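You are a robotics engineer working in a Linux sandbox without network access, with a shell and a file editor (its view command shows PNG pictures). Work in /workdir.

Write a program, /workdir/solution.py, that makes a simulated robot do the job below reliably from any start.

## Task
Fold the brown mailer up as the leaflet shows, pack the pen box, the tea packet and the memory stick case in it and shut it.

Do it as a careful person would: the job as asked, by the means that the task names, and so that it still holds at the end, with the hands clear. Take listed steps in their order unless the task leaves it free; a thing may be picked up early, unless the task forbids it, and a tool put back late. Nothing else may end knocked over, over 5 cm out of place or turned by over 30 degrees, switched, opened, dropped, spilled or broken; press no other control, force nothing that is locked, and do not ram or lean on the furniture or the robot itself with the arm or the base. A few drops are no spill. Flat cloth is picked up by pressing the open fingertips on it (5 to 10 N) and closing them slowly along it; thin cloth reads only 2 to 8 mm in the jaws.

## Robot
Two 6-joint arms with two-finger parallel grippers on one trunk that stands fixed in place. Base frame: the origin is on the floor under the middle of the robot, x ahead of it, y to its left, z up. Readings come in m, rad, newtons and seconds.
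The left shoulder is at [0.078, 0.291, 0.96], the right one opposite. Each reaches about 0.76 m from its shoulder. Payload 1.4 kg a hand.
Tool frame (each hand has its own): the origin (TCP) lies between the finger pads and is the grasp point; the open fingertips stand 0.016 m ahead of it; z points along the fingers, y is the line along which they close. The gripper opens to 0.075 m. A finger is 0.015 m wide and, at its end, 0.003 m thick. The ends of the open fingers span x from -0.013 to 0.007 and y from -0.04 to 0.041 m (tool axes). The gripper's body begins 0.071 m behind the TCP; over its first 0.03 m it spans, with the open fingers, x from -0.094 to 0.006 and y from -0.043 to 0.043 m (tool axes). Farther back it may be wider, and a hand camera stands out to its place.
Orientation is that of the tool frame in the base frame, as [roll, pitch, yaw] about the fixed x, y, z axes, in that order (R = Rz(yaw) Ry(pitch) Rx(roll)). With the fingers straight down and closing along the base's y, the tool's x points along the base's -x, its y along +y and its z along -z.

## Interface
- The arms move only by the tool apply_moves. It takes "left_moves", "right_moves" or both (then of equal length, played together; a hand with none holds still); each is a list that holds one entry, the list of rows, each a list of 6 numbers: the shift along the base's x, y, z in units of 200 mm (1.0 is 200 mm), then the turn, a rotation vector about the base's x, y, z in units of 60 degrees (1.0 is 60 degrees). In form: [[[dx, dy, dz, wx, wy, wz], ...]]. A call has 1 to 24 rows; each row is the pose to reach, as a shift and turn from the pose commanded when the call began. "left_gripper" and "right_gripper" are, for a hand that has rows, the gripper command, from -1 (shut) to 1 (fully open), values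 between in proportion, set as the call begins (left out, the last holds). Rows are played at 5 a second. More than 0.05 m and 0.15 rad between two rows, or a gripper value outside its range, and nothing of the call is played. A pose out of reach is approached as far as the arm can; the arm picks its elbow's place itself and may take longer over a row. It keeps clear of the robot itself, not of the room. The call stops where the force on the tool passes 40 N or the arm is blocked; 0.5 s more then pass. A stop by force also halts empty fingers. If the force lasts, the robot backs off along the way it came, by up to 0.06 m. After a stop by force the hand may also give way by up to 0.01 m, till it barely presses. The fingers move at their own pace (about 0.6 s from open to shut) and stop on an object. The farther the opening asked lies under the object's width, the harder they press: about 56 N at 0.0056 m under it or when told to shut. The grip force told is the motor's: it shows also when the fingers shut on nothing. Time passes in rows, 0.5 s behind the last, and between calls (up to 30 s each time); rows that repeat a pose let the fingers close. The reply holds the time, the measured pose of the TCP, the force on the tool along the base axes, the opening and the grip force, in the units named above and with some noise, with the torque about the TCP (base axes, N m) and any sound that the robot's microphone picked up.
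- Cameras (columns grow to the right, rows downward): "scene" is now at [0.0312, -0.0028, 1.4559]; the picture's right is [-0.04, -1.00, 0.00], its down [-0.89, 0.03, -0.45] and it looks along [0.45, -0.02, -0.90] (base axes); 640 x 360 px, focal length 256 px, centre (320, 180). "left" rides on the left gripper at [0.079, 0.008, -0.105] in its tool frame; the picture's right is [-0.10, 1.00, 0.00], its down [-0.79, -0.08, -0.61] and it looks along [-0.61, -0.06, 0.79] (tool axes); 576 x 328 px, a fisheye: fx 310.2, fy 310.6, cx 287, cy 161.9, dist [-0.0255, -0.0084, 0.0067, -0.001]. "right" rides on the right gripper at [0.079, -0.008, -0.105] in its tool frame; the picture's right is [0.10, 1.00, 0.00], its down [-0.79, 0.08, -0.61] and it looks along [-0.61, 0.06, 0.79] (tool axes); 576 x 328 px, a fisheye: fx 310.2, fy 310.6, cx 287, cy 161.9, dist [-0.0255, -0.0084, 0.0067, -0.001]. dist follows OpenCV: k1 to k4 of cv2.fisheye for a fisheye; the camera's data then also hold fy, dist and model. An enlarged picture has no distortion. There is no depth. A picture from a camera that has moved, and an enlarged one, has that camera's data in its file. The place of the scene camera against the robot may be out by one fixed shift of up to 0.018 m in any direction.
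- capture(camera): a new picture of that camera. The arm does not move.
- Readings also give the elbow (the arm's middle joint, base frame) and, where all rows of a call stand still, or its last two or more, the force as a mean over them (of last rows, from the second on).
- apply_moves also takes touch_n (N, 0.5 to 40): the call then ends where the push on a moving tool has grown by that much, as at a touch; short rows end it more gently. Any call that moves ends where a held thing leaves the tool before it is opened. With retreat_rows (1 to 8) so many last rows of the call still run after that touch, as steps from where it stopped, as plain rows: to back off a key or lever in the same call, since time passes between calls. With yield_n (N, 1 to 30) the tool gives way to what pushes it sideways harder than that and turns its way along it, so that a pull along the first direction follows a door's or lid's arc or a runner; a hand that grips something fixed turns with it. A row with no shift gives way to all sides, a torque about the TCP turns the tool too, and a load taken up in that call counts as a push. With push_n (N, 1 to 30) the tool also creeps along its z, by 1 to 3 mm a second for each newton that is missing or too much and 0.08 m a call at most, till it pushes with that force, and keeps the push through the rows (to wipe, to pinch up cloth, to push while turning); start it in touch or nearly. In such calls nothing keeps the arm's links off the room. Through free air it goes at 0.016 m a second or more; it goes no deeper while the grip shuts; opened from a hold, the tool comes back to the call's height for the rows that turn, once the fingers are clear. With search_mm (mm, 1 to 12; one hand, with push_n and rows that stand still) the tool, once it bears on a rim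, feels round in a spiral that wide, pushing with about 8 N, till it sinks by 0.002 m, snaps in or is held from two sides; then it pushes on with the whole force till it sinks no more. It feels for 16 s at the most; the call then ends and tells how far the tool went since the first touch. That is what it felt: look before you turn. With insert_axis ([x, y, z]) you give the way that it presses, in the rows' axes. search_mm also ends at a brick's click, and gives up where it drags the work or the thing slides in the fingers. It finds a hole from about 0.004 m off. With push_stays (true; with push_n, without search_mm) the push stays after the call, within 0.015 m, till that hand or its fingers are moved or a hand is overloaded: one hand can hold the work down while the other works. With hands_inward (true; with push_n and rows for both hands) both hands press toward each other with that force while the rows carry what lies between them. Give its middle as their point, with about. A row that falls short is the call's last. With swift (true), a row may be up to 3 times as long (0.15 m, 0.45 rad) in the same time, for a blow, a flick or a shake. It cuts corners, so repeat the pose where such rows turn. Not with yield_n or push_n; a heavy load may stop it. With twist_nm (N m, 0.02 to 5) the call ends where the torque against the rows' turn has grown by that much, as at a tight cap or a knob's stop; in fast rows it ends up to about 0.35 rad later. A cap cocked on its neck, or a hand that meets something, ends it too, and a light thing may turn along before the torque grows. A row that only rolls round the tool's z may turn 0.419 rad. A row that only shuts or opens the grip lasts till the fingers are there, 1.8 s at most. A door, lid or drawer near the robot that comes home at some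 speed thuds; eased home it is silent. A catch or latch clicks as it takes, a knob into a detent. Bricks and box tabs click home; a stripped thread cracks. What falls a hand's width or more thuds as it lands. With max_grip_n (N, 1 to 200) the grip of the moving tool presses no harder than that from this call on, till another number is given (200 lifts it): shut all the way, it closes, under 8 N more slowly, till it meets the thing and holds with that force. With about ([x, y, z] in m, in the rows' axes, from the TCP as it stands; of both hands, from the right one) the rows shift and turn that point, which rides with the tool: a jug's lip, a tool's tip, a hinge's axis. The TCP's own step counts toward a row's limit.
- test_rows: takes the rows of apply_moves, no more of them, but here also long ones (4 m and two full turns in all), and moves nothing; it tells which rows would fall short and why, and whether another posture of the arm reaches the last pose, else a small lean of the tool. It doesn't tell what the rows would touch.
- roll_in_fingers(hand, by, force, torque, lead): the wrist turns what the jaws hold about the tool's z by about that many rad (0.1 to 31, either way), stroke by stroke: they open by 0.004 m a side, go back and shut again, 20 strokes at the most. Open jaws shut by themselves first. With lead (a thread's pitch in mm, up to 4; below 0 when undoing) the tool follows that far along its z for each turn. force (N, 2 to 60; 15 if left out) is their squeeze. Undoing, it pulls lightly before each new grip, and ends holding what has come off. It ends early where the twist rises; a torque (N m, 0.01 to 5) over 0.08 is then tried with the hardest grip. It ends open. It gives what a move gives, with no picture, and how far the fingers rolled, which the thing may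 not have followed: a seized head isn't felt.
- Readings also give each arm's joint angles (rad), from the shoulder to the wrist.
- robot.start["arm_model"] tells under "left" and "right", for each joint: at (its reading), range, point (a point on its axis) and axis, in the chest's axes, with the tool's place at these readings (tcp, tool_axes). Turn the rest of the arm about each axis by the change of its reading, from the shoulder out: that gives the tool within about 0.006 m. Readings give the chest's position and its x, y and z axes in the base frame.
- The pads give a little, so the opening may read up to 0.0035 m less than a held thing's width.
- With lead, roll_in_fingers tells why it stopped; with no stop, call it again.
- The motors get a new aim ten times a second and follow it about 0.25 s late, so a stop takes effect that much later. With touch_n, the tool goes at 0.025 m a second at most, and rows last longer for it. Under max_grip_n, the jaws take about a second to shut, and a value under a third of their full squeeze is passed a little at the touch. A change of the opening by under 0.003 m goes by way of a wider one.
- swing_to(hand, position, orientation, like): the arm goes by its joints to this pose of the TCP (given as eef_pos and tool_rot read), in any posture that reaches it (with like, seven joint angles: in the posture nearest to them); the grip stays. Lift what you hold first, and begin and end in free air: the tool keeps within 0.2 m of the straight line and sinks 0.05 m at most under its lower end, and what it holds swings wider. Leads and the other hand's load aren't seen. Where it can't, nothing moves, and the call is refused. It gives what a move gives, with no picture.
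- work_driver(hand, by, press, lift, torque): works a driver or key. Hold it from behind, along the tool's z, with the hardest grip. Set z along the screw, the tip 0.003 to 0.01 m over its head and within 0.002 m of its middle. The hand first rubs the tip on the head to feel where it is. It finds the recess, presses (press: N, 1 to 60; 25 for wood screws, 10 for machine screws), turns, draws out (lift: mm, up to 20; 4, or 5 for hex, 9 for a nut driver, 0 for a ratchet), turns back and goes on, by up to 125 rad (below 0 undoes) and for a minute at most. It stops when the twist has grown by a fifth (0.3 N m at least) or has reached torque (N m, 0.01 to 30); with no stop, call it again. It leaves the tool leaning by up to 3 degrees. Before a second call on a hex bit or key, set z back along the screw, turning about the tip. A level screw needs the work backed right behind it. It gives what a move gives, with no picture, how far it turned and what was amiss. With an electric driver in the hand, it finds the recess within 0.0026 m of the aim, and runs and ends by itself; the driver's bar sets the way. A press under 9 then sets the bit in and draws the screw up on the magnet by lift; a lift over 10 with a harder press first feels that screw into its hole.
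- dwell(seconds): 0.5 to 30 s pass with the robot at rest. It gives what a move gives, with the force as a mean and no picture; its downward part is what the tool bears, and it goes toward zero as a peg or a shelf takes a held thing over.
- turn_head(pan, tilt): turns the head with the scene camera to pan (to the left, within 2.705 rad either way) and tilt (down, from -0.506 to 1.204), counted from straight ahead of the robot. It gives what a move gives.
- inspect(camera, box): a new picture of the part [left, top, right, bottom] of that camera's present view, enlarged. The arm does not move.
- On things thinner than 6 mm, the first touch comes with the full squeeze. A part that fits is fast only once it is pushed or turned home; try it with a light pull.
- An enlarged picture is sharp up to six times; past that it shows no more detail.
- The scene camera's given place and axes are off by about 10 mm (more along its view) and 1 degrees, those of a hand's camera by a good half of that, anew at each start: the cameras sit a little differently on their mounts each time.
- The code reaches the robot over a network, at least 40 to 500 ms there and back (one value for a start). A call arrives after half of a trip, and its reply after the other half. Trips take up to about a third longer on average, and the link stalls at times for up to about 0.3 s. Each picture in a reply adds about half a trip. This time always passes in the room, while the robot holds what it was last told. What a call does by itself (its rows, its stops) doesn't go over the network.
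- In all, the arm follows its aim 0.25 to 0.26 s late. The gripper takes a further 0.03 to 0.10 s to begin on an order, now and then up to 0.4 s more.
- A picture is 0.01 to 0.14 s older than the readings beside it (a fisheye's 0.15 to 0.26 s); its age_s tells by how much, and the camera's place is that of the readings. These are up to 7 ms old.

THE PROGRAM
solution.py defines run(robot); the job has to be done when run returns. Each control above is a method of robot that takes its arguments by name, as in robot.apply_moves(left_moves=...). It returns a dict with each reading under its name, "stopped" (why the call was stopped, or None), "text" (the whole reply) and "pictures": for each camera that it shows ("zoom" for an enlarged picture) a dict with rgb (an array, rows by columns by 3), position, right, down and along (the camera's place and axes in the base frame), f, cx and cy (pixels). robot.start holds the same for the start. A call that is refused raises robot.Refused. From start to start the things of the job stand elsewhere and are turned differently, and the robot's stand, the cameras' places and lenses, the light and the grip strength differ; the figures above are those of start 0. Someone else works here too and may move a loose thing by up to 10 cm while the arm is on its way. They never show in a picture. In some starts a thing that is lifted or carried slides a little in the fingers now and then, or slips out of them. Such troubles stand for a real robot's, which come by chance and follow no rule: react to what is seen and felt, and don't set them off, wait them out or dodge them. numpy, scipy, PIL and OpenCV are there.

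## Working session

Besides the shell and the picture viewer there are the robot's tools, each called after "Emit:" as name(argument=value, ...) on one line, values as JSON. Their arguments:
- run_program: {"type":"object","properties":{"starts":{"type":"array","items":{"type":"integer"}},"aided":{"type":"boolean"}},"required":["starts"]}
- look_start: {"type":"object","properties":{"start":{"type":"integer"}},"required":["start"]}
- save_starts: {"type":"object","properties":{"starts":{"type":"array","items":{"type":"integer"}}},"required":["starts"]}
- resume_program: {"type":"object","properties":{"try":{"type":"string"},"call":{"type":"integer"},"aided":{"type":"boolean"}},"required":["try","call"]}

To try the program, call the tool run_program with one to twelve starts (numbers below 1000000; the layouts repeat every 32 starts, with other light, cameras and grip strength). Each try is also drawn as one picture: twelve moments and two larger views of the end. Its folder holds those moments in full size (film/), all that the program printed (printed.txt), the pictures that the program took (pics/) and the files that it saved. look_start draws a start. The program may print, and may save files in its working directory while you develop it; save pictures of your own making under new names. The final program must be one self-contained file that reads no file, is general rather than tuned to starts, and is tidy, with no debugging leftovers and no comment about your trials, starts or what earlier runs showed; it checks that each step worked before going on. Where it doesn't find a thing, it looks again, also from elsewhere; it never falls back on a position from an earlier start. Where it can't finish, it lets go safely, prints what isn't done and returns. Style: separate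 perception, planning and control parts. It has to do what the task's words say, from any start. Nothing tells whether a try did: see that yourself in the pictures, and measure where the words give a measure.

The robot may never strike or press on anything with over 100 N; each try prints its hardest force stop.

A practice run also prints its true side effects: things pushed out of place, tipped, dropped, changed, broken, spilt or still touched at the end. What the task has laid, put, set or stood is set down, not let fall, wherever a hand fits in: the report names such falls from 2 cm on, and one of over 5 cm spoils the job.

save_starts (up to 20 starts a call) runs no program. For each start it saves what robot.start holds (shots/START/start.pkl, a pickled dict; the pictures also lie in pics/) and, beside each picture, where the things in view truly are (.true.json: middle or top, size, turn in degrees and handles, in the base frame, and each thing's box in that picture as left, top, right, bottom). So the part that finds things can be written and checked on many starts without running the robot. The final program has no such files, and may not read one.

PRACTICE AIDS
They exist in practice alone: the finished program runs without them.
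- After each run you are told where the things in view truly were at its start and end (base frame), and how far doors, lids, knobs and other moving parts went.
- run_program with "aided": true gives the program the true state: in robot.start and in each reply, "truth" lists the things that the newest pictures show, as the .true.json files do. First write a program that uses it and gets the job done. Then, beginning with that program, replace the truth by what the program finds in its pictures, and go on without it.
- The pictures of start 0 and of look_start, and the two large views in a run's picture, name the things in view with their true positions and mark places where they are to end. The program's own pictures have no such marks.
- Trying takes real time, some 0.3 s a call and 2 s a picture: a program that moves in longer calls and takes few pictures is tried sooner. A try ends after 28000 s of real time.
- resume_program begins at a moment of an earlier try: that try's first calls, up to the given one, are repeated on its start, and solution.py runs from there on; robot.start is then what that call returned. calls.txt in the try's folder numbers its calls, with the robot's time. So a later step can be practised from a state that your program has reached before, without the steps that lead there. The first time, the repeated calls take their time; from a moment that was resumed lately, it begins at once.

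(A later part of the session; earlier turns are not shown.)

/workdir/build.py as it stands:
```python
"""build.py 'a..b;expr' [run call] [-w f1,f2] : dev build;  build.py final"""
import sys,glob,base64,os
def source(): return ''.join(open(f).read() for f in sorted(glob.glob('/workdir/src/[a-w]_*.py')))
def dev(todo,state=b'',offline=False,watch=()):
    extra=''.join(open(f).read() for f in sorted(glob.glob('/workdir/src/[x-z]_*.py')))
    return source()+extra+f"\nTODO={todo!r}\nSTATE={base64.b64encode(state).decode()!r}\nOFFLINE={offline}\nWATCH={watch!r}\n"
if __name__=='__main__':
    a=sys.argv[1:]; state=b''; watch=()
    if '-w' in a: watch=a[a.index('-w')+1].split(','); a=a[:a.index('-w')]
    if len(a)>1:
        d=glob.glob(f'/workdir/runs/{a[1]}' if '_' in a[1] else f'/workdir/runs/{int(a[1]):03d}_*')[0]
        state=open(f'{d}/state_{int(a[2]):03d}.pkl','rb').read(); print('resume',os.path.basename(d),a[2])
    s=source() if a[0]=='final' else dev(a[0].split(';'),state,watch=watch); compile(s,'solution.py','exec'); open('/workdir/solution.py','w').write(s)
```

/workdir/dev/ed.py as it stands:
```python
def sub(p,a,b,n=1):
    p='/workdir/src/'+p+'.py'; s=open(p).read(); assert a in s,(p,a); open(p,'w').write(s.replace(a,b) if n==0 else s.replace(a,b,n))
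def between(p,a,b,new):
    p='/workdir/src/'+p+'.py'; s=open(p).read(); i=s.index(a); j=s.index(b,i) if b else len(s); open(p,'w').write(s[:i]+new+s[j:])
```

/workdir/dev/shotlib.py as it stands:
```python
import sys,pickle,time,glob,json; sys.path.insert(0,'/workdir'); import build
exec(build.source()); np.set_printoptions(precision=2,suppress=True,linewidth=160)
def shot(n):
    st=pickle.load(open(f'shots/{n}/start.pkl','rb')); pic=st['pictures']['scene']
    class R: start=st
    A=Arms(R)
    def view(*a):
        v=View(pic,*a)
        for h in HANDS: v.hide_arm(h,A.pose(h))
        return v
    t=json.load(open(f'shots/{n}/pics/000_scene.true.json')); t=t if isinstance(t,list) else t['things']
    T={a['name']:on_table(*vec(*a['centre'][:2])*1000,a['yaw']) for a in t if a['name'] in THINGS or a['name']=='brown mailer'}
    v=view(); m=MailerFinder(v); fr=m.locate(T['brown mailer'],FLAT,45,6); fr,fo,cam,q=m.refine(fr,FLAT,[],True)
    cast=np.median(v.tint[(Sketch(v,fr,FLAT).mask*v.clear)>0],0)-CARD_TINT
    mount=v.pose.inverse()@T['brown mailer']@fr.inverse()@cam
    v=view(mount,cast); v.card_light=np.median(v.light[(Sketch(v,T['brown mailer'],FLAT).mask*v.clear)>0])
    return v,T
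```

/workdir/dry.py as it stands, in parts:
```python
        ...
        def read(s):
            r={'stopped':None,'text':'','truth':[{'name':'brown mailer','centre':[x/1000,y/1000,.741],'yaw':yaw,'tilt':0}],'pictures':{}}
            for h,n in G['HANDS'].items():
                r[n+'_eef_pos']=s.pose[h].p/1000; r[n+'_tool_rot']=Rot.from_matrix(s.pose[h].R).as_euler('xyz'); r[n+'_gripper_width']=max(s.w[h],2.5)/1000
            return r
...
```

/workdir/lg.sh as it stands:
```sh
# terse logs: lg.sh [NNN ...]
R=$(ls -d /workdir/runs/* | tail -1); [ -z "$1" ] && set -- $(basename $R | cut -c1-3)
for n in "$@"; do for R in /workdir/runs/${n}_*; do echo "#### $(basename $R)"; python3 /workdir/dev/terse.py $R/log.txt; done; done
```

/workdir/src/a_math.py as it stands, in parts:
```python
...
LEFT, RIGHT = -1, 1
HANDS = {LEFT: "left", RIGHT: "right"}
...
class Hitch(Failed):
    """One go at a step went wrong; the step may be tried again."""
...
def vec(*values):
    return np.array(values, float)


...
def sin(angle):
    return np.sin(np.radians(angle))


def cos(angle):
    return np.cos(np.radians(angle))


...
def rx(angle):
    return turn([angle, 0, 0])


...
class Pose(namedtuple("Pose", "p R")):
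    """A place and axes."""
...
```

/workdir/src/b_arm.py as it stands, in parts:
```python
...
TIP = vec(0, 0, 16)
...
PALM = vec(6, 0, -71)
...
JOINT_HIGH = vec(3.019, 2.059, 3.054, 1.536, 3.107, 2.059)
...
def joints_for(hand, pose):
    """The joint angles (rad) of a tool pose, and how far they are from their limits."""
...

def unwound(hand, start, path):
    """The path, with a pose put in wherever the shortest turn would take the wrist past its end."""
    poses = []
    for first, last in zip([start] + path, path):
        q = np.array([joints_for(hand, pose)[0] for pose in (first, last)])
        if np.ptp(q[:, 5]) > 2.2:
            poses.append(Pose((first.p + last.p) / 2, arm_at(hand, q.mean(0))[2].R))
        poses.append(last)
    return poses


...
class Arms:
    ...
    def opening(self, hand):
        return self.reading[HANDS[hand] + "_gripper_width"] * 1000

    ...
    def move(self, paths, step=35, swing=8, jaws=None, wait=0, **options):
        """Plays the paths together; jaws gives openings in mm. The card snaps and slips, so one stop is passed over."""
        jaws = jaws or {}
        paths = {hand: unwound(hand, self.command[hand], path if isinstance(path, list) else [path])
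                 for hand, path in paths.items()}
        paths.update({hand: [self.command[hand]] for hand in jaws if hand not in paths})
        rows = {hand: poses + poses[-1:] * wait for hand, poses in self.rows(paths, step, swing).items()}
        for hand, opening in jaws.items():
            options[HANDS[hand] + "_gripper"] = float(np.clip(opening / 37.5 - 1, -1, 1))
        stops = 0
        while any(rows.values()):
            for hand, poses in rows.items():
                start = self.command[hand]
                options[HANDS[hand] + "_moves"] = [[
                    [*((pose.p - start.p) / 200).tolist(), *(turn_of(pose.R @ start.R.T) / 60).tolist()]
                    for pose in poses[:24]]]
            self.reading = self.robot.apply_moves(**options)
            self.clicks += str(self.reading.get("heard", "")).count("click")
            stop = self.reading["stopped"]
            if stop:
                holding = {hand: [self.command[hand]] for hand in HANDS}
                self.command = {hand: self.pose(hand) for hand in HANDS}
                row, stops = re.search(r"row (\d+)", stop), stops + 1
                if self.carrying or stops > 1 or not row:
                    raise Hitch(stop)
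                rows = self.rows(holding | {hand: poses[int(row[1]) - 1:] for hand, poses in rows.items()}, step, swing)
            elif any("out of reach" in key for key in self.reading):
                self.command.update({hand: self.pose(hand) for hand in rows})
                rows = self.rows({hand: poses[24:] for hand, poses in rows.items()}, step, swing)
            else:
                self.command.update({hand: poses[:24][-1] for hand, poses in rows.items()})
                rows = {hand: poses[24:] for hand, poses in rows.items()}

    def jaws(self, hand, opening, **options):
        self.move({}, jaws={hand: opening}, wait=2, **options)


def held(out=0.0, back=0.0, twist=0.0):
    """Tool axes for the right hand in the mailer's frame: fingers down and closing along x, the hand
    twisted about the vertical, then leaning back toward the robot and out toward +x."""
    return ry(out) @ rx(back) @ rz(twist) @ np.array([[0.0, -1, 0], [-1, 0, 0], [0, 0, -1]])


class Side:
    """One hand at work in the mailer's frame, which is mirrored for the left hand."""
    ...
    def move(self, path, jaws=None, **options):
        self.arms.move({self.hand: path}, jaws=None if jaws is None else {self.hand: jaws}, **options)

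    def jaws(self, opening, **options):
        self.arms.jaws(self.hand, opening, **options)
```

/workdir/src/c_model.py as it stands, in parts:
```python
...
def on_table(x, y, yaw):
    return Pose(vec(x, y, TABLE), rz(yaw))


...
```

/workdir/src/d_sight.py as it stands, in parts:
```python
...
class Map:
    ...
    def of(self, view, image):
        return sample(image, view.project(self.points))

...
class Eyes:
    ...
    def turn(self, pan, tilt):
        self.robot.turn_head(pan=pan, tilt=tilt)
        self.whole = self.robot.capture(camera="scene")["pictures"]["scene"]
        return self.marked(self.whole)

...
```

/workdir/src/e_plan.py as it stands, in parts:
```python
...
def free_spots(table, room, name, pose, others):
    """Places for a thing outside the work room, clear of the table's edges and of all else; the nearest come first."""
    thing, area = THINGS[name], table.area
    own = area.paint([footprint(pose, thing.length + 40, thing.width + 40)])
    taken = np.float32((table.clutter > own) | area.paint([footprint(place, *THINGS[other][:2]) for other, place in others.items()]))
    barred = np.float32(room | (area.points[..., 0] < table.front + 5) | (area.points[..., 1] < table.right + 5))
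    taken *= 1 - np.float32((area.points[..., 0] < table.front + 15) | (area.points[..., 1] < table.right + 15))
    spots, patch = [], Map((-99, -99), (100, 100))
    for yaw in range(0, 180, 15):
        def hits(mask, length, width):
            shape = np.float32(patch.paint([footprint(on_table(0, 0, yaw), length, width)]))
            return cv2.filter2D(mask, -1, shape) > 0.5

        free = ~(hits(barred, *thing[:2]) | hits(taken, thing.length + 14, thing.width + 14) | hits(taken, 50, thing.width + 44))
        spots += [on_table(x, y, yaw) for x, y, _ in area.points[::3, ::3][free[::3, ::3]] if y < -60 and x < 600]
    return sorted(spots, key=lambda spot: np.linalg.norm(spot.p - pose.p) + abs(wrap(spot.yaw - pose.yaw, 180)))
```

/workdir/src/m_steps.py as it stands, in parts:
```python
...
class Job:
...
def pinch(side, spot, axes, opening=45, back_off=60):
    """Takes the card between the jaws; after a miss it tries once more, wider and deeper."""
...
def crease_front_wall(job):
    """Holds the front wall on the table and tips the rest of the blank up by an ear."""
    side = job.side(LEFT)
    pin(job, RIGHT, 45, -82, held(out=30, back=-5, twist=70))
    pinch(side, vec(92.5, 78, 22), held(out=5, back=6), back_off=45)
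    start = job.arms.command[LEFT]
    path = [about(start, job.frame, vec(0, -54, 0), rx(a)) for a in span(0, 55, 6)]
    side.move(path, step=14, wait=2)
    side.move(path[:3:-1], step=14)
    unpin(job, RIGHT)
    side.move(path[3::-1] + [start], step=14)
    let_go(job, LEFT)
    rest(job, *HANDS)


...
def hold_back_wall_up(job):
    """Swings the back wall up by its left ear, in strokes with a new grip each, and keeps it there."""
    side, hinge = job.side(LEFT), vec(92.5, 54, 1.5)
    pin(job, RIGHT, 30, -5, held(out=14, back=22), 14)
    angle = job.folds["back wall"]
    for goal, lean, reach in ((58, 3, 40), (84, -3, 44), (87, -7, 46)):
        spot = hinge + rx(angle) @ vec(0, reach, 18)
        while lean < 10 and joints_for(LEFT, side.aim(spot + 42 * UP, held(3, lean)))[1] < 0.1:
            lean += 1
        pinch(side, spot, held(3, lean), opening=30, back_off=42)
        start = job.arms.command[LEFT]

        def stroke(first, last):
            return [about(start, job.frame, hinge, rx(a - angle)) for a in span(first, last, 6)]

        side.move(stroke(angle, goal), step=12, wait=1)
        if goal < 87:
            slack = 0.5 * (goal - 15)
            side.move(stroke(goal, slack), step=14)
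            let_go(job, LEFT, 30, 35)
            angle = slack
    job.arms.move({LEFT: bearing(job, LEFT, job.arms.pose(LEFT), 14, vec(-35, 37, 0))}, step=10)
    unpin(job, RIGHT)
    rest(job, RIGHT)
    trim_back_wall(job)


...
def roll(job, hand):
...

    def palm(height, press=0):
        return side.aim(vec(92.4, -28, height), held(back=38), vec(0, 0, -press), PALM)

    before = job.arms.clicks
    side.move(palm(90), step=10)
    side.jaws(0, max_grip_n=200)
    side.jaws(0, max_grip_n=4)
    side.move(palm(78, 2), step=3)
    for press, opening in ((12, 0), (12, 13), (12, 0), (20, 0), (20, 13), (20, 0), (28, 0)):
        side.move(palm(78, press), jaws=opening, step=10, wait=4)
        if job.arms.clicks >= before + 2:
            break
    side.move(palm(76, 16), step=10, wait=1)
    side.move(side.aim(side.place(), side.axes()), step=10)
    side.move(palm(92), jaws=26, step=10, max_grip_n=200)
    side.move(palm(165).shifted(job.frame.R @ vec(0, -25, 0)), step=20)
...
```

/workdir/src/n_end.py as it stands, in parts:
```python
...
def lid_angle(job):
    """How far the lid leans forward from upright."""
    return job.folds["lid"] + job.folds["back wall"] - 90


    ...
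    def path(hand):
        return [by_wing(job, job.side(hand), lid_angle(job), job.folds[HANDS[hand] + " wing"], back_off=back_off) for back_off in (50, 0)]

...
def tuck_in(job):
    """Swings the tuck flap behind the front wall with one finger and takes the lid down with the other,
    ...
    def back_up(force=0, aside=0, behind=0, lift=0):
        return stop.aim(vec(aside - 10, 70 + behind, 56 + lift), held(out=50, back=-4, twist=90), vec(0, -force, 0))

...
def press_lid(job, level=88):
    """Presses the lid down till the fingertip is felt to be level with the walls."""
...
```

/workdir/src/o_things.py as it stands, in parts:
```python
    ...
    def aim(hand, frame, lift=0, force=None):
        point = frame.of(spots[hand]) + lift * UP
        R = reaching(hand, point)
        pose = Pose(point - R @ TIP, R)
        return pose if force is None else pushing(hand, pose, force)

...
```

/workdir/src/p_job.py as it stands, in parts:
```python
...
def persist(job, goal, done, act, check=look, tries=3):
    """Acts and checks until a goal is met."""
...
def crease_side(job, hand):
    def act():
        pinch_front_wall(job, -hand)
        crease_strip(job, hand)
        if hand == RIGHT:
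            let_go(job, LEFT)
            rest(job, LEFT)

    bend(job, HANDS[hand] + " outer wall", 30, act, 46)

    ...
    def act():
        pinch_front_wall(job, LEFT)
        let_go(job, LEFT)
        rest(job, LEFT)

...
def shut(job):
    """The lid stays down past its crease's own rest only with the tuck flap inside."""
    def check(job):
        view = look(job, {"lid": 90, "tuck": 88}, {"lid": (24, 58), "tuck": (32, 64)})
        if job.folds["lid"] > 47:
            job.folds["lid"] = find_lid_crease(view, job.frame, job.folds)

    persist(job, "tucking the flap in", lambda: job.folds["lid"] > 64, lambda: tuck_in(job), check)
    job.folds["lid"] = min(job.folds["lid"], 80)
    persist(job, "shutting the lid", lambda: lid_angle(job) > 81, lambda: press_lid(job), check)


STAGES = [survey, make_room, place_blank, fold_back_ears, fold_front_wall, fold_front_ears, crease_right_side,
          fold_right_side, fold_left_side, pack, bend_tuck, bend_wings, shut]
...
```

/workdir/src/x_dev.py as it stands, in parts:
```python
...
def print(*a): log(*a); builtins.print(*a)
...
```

```bash
cd /workdir && grep -h "== bend_wings done" runs/07[3-6]*/log.txt | grep -o "@.*" | tr '\n' ' '; python3 - <<'E'
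import sys; sys.path.insert(0,'/workdir'); import build; exec(build.source())
for out,back,twist in ((50,-4,90),(50,2,90),(50,8,90),(60,-4,90),(40,-4,90),(66,-4,90)):
  o=[]
  for X,yaw in ((440,-90),(450,-90),(450,-97),(450,-103),(460,-97)):
    side=Side(None,LEFT,on_table(X,33,yaw)); ax=held(out,back,twist)
    o.append('/'.join('%.2f'%joints_for(LEFT,side.aim(vec(a-10,70+b,56+l),ax))[1] for a,b,l in ((100,20,50),(0,15,0),(0,0,0))))
  print(out,back,twist,*o)
E
python3 dev/t_look.py 076_start4:348 076_start12:309
```

```text
@453,37,-91 @451,33,-89 @448,40,-85 @450,36,-89 @446,31,-97 @445,29,-93 @448,33,-101 @443,48,-85 50 -4 90 0.40/0.47/0.62 0.30/0.38/0.52 -0.04/0.14/0.29 -0.31/-0.06/0.09 -0.13/0.04/0.19
50 2 90 0.68/0.75/0.75 0.61/0.66/0.75 0.27/0.44/0.59 -0.01/0.25/0.40 0.17/0.34/0.49
50 8 90 0.72/0.82/0.82 0.72/0.81/0.82 0.58/0.73/0.76 0.30/0.55/0.70 0.48/0.63/0.76
60 -4 90 0.44/0.52/0.53 0.34/0.51/0.52 -0.07/0.21/0.37 -0.38/-0.04/0.11 -0.16/0.11/0.26
40 -4 90 0.33/0.31/0.46 0.23/0.22/0.36 -0.05/0.03/0.18 -0.28/-0.12/0.03 -0.15/-0.06/0.09
66 -4 90 0.38/0.42/0.42 0.34/0.42/0.42 -0.12/0.25/0.39 -0.45/-0.05/0.10 -0.20/0.14/0.30
076_start4:348 q0.82 {'lid': (56, 66.2), 'tuck': (60, 100.1)}
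076_start12:309 q0.94 {'lid': (56, 65.7), 'tuck': (66, 97.4)}
```

View /workdir/v/a.png

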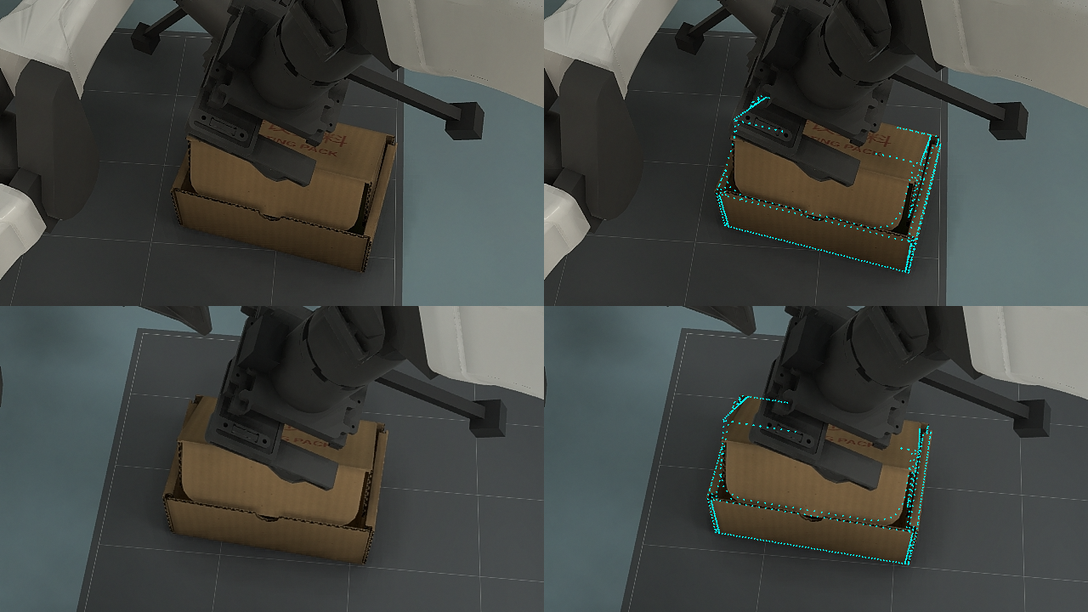

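```bash
cd /workdir && awk '$1>=308 && $1<=330' runs/076_start12/moves.txt | grep -v '!!' | cut -c1-170 | sed -n '1,5p;13,24p'; awk '$1>=19 && $1<=24' runs/076_start21/moves.txt | cut -c1-150
```

```text
308 rest:6 r[ 25 -24 153] F[0. 0. 0.] w74.9 R2 l[ 89  88 125] F[-0.  0.  0.] w0.0 R2  @437,31,-95
309 look q0.94 lid 56/66 tuck 66/97 e-3,-2,-0.2  @437,31,-95
310 tuck_in:20 l[-10  71  53] F[ 0.5 -0.3  0.6] w0.0 R5  @435,32,-95
311 tuck_in:22 r[ -1 -41 137] F[0.2 0.1 0.3] w58.0 R1  @434,32,-95
312 tuck_in:23 r[  3 -24 158] F[ 0.8 -0.9  1.7] w58.0 R1 l[-10  71  53] F[ 0.6 -0.2  0.7] w0.0 R4  @434,32,-95
320 tuck_in:33 l[ 90  88 116] F[-0.   0.1 -0. ] w0.0 R4  @430,30,-93
321 rest:6 r[ 470 -130  174] F[ 0.5 -0.3  0.4] w75.0 R3 l[ 382 -210  172] F[ 0.3 -0.3  1.7] w0.0 R1  @430,30,-93
322 look q0.98 lid 55/? tuck 67/94 e-3,-3,-0.1  @430,30,-93
324 press_lid:8 r[ 16  -3 120] F[-0.  -0.4  1.1] w0.1 R5  @430,30,-93
325 press_lid:9 r[ 17 -18  81] F[-0.2 -0.5 -1.5] w0.1 R2 Lw=89 lid=91 tuck=87 Rw=89 @430,30,-93
326 press_lid:14 r[ 17 -19  80] F[-0.4 -0.1 -2.8] w0.1 R3  @430,30,-93
327 press_lid:14 r[ 17 -19  74] F[-0.3 -0.2 -2.2] w0.1 R3 lid=96 tuck=83 @430,30,-93
328 press_lid:15 r[ 16 -19 130] F[ 0.  -0.6  1.8] w0.1 R1  @430,30,-93
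329 rest:6 r[ 465 -141  174] F[ 0.1 -0.2 -0.2] w0.1 R2  @430,30,-93
330 look q0.97 lid 57/? tuck 49/? e-3,-3,-0.1  @430,30,-93
19 set_down:6 r[563 -25   3] F[ 0.1  0.6 -0.7] w47.7 R2  @468,329,-76
20 put_aside:10 r[562 -22  26] F[ 0.1 -0.1  1.3] w47.7 R8  @468,329,-76
21 rest:6 r[563 -22  81] F[0. 0. 0.] w47.7 R2  @468,329,-76
22 things p@574,-221 e-6,11,1 t@501,-125 e-5,11,-3 m@631,-142 e1,10,-1
23 take:8 r[448 -76  52] F[-0.2 -0.  -1. ] w69.7 R2  @468,329,-76
24 things t@501,-125 e-9,11,1
```

```bash
cd /workdir && awk '$1>=149 && $1<=156' runs/073_start6/moves.txt | cut -c1-150; python3 - <<'E'
exec(open('dev/ed.py').read())
sub('b_arm','''def unwound(''','''def eased(hand, pose):
    """The pose, with the hand leant back about its fingertips if the wrist cannot bend that far."""
    for _ in range(25):
        q, _ = joints_for(hand, pose)
        if q[3] < JOINT_HIGH[3] - 0.06:
            break
        R = turn(vec(math.sin(q[0] * hand), -math.cos(q[0]), 0)) @ pose.R
        pose = Pose(pose.of(TIP) - R @ TIP, R)
    return pose


def unwound(''')
between('b_arm','''        paths = {hand: unwound(''','''        paths.update(''','''        paths = {hand: [eased(hand, pose) for pose in (path if isinstance(path, list) else [path])] for hand, path in paths.items()}
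        paths = {hand: unwound(hand, self.command[hand], path) for hand, path in paths.items()}
''')
between('b_arm','''            stop = self.reading["stopped"]''','''    def jaws(self, hand''','''            stop = self.reading["stopped"]
            trouble = stop or next((f"{key}: {value}" for key, value in self.reading.items() if "out of reach" in key), None)
            if not trouble:
                self.command.update({hand: poses[:24][-1] for hand, poses in rows.items()})
                rows = {hand: poses[24:] for hand, poses in rows.items()}
                continue
            holding = {hand: [self.command[hand]] for hand in HANDS if stop}
            self.command.update({hand: self.pose(hand) for hand in holding | rows})
            row, stops = re.search(r"row (\\d+)", trouble), stops + 1
            if stop and self.carrying or stops > (1 if stop else 3) or not row:
                raise Hitch(trouble)
            rows = self.rows(holding | {hand: poses[min(int(row[1]), len(poses) - 1):] for hand, poses in rows.items()}, step, swing)

''')
between('m_steps','''        spot = hinge + rx(angle) @ vec(0, reach, 18)
''','''        start = job.arms.command[LEFT]

        def stroke''','''        pinch(side, hinge + rx(angle) @ vec(0, reach, 18), held(out=3, back=lean), opening=30, back_off=42)
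''')
between('m_steps','''    def palm(height, press=0):''','''    side.move(palm(78, 2), step=3)''','''    def palm(height, press=0, back=38):
        return side.aim(vec(92.4, -28, height), held(back=back), vec(0, 0, -press), PALM)

    before = job.arms.clicks
    for _ in range(4):
        side.move(palm(SQ[0], back=SQ[1]), jaws=28, step=10)
        side.jaws(0, max_grip_n=200)
        if job.arms.opening(hand) > 13:
            side.move(palm(104, back=30), jaws=0, step=4, max_grip_n=10)
        if job.arms.opening(hand) < 13:
            break
    side.jaws(0, max_grip_n=4)
    side.move(palm(90), step=10)
''')
sub('n_end','held(out=50, back=-4, twist=90), vec(0, -force, 0))','held(out=50, back=-2, twist=90), vec(0, -force, 0))')
between('p_job','''    persist(job, "tucking the flap in"''','''

STAGES''','''    def act():
        if job.folds["lid"] > 47:
            press_lid(job)
        else:
            tuck_in(job)

    persist(job, "shutting the lid", lambda: lid_angle(job) > 81 and job.attempt > 1, act, check, tries=6)
''')
sub('e_plan','''        free = ~(hits(barred, *thing[:2]) |''','''        free = ~(hits(barred, *thing[:2]) | hits(np.float32(room), thing.length + 14, thing.width + 14) |''')
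sub('e_plan','''np.float32(room | (area.points[..., 0] < table.front + 5) | (area.points[..., 1] < table.right + 5))''','''np.float32((area.points[..., 0] < table.front + 5) | (area.points[..., 1] < table.right + 5))''')
E
echo "SQ=(90,38)" > src/y_try.py; python3 dev/t_things.py p | grep -n "NONE\|move" | cut -c1-150; python3 build.py 'fold_right_side' 076_start31 161 -w roll
```

```text
149 pin:3 r[30  0 18] F[-0.5 -0.2 -1. ] w0.0  @394,45,-91
150 pin:4 r[ 38 -10   4] F[ -2.    1.4 -17.3] w0.0  @394,45,-91
151 hold_back_wall_up:6 l[102  99  68] F[-0.  0.  0.] w30.5  @394,45,-91
152 hold_back_wall_up:6 l[101  99  68] F[ 0.1 -0.   0.1] w0.0  @394,45,-91
153 withdraw:4 r[37 -8  8] F[-0.5  0.4 -1.7] w0.0 l[102  98  65] F[0.  0.1 0.8] w0.0  @394,45,-91
154 withdraw:5 r[35 -7 10] F[-0.4  0.4 -2. ] w12.1 l[102  98  67] F[-0.1  0.1  0.2] w12.0  @394,44,-91
155 withdraw:6 r[ 40 -14  24] F[0. 0. 0.] w12.1 l[103  96  72] F[-0.  0.  0.] w12.0  @394,44,-91
156 rest:6 r[ 43 -13  66] F[0. 0. 0.] w12.1 l[103  94  80] F[-0.  0.  0.] w12.0  @394,44,-91
1: 0 edge 198 -434 | move t 155 o75 | p o30 t10 | t o23 t10 | m o30 t10
2: 1 edge 195 -539 | move t 55 o75 | p o30 t10 | t o23 t10 | m o30 t10
3: 2 edge 249 -383 | move p 12 o72 | move t 95 o75 | p o30 t10 | t o23 t10 | m o30 t30
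4: 3 edge 294 -434 | move p 127 o72 | move t 24 o75 | p o30 t10 | t o23 t10 | m o30 t30
5: 4 edge 246 -335 | move p 58 o72 | move t 141 o75 | p o30 t10 | t o23 t10 | m o30 t31
6: 5 edge 246 -482 | move p 47 o72 | move t 43 o75 | p o30 t10 | t o23 t10 | m o30 t10
7: 6 edge 297 -434 | move p 165 o72 | p o30 t10 | t o23 t10 | m o30 t38
8: 7 edge 198 -332 | move t 189 o75 | move m 123 o70 | p o30 t10 | t o23 t10 | m o30 t10
9: 8 edge 294 -431 | move t 48 o75 | p o30 t10 | t o23 t10 | m o30 t30
11:10 edge 249 -485 | move t 70 o75 | p o30 t10 | t o23 t10 | m o30 t20
12:11 edge 246 -434 | move t 45 o75 | p o30 t10 | t o23 t10 | m o30 t20
14:13 edge 297 -434 | move p 210 o72 | move m 78 o70 | p o30 t10 | t o23 t10 | m o30 t10
15:14 edge 198 -434 | move p 12 o72 | move t 119 o75 | p o30 t10 | t o23 t10 | m o30 t10
17:16 edge 198 -482 | move t 100 o75 | p o30 t10 | t o23 t10 | m o30 t10
19:18 edge 195 -434 | move t 91 o75 | move m 21 o70 | p o30 t10 | t o23 t10 | m o30 t10
20:19 edge 249 -485 | move t 140 o75 | p o30 t10 | t o23 t10 | m o30 t20
21:20 edge 294 -482 | move p 126 o72 | p o30 t10 | t o23 t10 | m o30 t31
22:21 edge 297 -335 | move p 341 o72 | move t 128 o75 | p o30 t10 | t o23 t10 | m o30 t38
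24:23 edge 294 -485 | move p 107 o72 | p o30 t10 | t o23 t10 | m o30 t38
25:24 edge 294 -386 | move p 273 o72 | move t 179 o75 | p o30 t10 | t o23 t10 | m o30 t10
26:25 edge 246 -431 | move p 55 o72 | move t 75 o75 | p o30 t10 | t o23 t10 | m o30 t10
27:26 edge 246 -485 | move p 21 o72 | p o30 t10 | t o23 t10 | m o30 t30
28:27 edge 294 -386 | move p 122 o72 | move t 148 o75 | p o30 t10 | t o23 t20 | m o30 t38
29:28 edge 243 -485 | move p 21 o72 | move t 78 o75 | p o30 t10 | t o23 t10 | m o30 t10
31:30 edge 297 -533 | move p 160 o72 | p o30 t10 | t o23 t10 | m o30 t38
32:31 edge 246 -335 | move p 77 o72 | move m 174 o70 | p o30 t10 | t o23 t30 | m o30 t10
resume 076_start31 161
```

Emit:
resume_program(try="076_start31", call=161, aided=true)

```text
start 31: the program ran to its end; ended at 484 s after 68 calls; force stops 0; side effects: none; picture: runs/077_start31/film.png
truly, at the start (base frame, m): brown mailer middle [0.388, 0.276, 0.741], turned -99.0 degrees; pen box middle [0.354, -0.153, 0.748], turned 30.0 degrees; brown mailer inside top [0.392, 0.275, 0.743], turned -99.0 degrees; tea packet middle [0.603, -0.153, 0.748], turned 172.0 degrees; memory stick case middle [0.564, -0.033, 0.748], turned -86.0 degrees; brown mailer right outer wall middle [0.368, 0.146, 0.741], turned to -0.0 degrees (shut 90.0, open 0.0); brown mailer right front ear middle [0.283, 0.174, 0.741], turned to -0.0 degrees (shut 90.0, open 0.0); brown mailer right wall top middle [0.362, 0.107, 0.741], turned to 0.0 degrees (shut 90.0, open 0.0); brown mailer front wall middle [0.3, 0.289, 0.741], turned to 0.0 degrees (shut 90.0, open 0.0); brown mailer right back ear middle [0.457, 0.147, 0.741], turned to 0.0 degrees (shut 90.0, open 0.0); brown mailer right inner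 wall middle [0.356, 0.07, 0.741], turned to 0.0 degrees (shut 90.0, open 0.0); brown mailer back wall middle [0.476, 0.262, 0.741], turned to -0.0 degrees (shut 90.0, open 0.0); brown mailer right lid wing middle [0.546, 0.139, 0.741], turned to 0.0 degrees (shut 90.0, open 0.0); brown mailer left front ear middle [0.319, 0.404, 0.741], turned to -0.0 degrees (shut 90.0, open 0.0); brown mailer left outer wall middle [0.408, 0.406, 0.741], turned to -0.0 degrees (shut 90.0, open 0.0); brown mailer lid middle [0.563, 0.249, 0.741], turned to -0.0 degrees (shut 90.0, open 0.0)
truly, at the end (base frame, m): brown mailer middle [0.382, 0.052, 0.741], turned -93.0 degrees; pen box middle [0.282, -0.182, 0.748], turned 93.0 degrees; brown mailer inside top [0.386, 0.052, 0.743], turned -93.0 degrees; tea packet middle [0.603, -0.156, 0.748], turned 177.0 degrees; memory stick case middle [0.507, -0.187, 0.748], turned -76.0 degrees; brown mailer left inner wall middle [0.394, 0.26, 0.742], turned to 0.0 degrees (shut 90.0, open 0.0); brown mailer left wall top middle [0.392, 0.222, 0.742], turned to 0.2 degrees (shut 90.0, open 0.0); brown mailer left outer wall middle [0.39, 0.184, 0.742], turned to 0.0 degrees (shut 90.0, open 0.0); brown mailer left front ear middle [0.355, 0.144, 0.777], turned to 95.3 degrees (shut 90.0, open 0.0); brown mailer left lid wing middle [0.458, 0.159, 0.864], turned to 0.1 degrees (shut 90.0, open 0.0); brown mailer left back ear middle [0.422, 0.143, 0.778], turned to 88.8 degrees (shut 90.0, open 0.0); brown mailer front wall middle [0.325, 0.056, 0.777], turned to 85.8 degrees (shut 90.0, open 0.0); brown mailer right lid wing middle [0.444, -0.062, 0.864], turned to 0.1 degrees (shut 90.0, open 0.0); brown mailer right wall top middle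 [0.376, -0.04, 0.813], turned to 83.1 degrees (shut 90.0, open 0.0); brown mailer right front ear middle [0.344, -0.038, 0.777], turned to 89.4 degrees (shut 90.0, open 0.0); brown mailer lid middle [0.451, 0.048, 0.864], turned to 0.4 degrees (shut 90.0, open 0.0)
truly, parts that move: brown mailer right outer wall turns from 90 (shut) to 0 (open) degrees: -0 at the start, -0 to 90.5 on the way, 89.6 at the end; brown mailer right front ear turns from 90 (shut) to 0 (open) degrees: -0 at the start, -76.2 to 172 on the way, 89.4 at the end; brown mailer right wall top turns from 90 (shut) to 0 (open) degrees: 0 at the start, -0.2 to 98.3 on the way, 83.1 at the end; brown mailer front wall turns from 90 (shut) to 0 (open) degrees: 0 at the start, 0 to 160.9 on the way, 85.8 at the end; brown mailer right back ear turns from 90 (shut) to 0 (open) degrees: 0 at the start, 0 to 165.3 on the way, 89.6 at the end; brown mailer right inner wall turns from 90 (shut) to 0 (open) degrees: 0 at the start, 0 to 110.8 on the way, 96.2 at the end; brown mailer back wall turns from 90 (shut) to 0 (open) degrees: -0 at the start, -0 to 87 on the way, 82.6 at the end; brown mailer right lid wing turns from 90 (shut) to 0 (open) degrees: 0 at the start, 0 to 0.1 on the way, 0.1 at the end
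```

```bash
cd /workdir && sh lg.sh; grep "roll:[23]" runs/077*/moves.txt | cut -c1-130
```

```text
#### 077_start31
BW87/86 BW87/86 click*2 Row89 BW83 [frsid:229]
END FW=86 BW=83 Rw=0 Lfe=95 Low=0 lid=0 Lwt=0 Liw=0 Lw=0 tuck=1 p[239 -88 8] t[196 232 8] m[232 137 8]
199 roll:26 r[90 19 25] F[-0.1  4.  -3.4] w28.4 R4 Row=89 Riw=60 Lbe=87 @383,50,-92
201 roll:27 r[93 20 25] F[-0.4  3.7 -3.5] w19.6 R9 Rfe=89 Rwt=86 Riw=81 @383,50,-92
203 roll:29 r[93 16 26] F[ 0.6 -0.3  2.3] w18.5 R4 Rwt=81 Riw=88 BW=87 Lbe=88 @381,52,-93
205 roll:26 r[89 28 25] F[0.5 0.5 0.1] w27.6 R1 Rwt=86 Riw=74 @382,52,-93
207 roll:27 r[95 28 25] F[-0.7  0.9 -1. ] w8.7 R2 Rwt=69 Riw=111 @382,53,-93
209 roll:32 r[96 29 25] F[-0.7  0.8 -1. ] w9.5 R2  @382,53,-93
211 roll:33 r[96 28 25] F[-0.7  0.9 -1. ] w9.5 R1  @382,53,-93
213 roll:34 r[96 28 23] F[-2.2  4.9 -9.5] w9.6 R9 Rwt=80 Riw=100 @382,53,-93
  !! 214 roll:36 heard: click, click
215 roll:36 r[97 29 14] F[ -0.7   2.7 -12.6] w9.6 R13  @382,53,-93
217 roll:39 r[97 29 13] F[ -0.8   4.1 -17.4] w9.6 R18 Rwt=83 Riw=98 @382,53,-93
```

```bash
cd /workdir && for r in 074_start0 074_start2 076_start6 076_start22 076_start12; do grep "tuck_in:\(2[67]\|30\)" runs/$r/moves.txt | head -4 | sed 's/ l\[.*w0.[0-9] R[0-9]*//; s/ l\[.*w0.[0-9]//' | cut -c1-110; done
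```

```text
300 tuck_in:26 r[  3  -1 117] F[-0.6  3.4 -2.1] w57.9 tuck=110 @447,33,-87
301 tuck_in:27 r[ 2 -4 86] F[ 0.1  0.6 -2.9] w58.3 lid=68 tuck=118 @447,33,-87
302 tuck_in:30 r[ 2 -6 91] F[ 0.2 -0.6 -2.7] w58.4 tuck=112 @447,33,-87
303 tuck_in:30 r[  4 -16  92] F[ 0.1 -0.7 -2.4] w75.0 FW=90 lid=67 tuck=99 @441,33,-86
317 tuck_in:26 r[  3  -1 118] F[-0.9  3.7 -2.7] w58.1 tuck=114 @444,40,-83
318 tuck_in:27 r[ 2 -9 79] F[ 0.4  0.8 -1.9] w57.9w=89 lid=76 @444,40,-83
319 tuck_in:30 r[  2 -12  86] F[-0.  -0.4 -3.1] w58.5 lid=74 tuck=108 @444,40,-83
320 tuck_in:30 r[  2 -22  88] F[ 0.2 -0.6 -2.9] w74.8 tuck=96 @439,39,-82
298 tuck_in:26 r[  2  -1 118] F[-0.6  3.4 -2.3] w58.1 R7 tuck=114 @438,47,-83
299 tuck_in:27 r[ 2 -8 83] F[-0.1  1.4 -3.2] w58.2 R4 lid=73 tuck=116 @438,47,-83
300 tuck_in:30 r[  2 -11  89] F[ 0.1 -0.5 -2.9] w58.5 R2 tuck=109 @438,47,-83
301 tuck_in:30 r[  3 -16  91] F[ 0.5 -1.7 -1.8] w74.8 R2 lid=72 tuck=96 @438,47,-83
284 tuck_in:26 r[  2   1 119] F[-1.   3.4 -2.8] w58.2 R5 lid=50 tuck=115 @440,29,-91
285 tuck_in:27 r[ 2 -6 83] F[ 0.   0.9 -2.7] w58.4 R4 lid=74 tuck=118 @440,29,-91
286 tuck_in:30 r[ 2 -8 89] F[ 0.4 -0.8 -2.6] w58.7 R5 lid=72 tuck=114 @440,29,-91
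287 tuck_in:30 r[  2 -14  91] F[ 0.4 -1.5 -1.9] w74.7 R1 tuck=99 @439,28,-91
302 tuck_in:26 r[  1   2 117] F[-0.3  2.8 -1.7] w57.9 R7 tuck=110 @442,32,-95
303 tuck_in:27 r[ 0 -4 82] F[ 1.3 -0.5 -1.1] w57.9 R3 lid=66 tuck=116 @442,32,-95
304 tuck_in:30 r[ 0 -8 89] F[-0.4  0.1 -3.7] w58.0 R4 tuck=107 @442,32,-95
305 tuck_in:30 r[  2 -13  88] F[ 0.2 -1.3 -1.8] w74.9 R2 tuck=97 @438,32,-95
```

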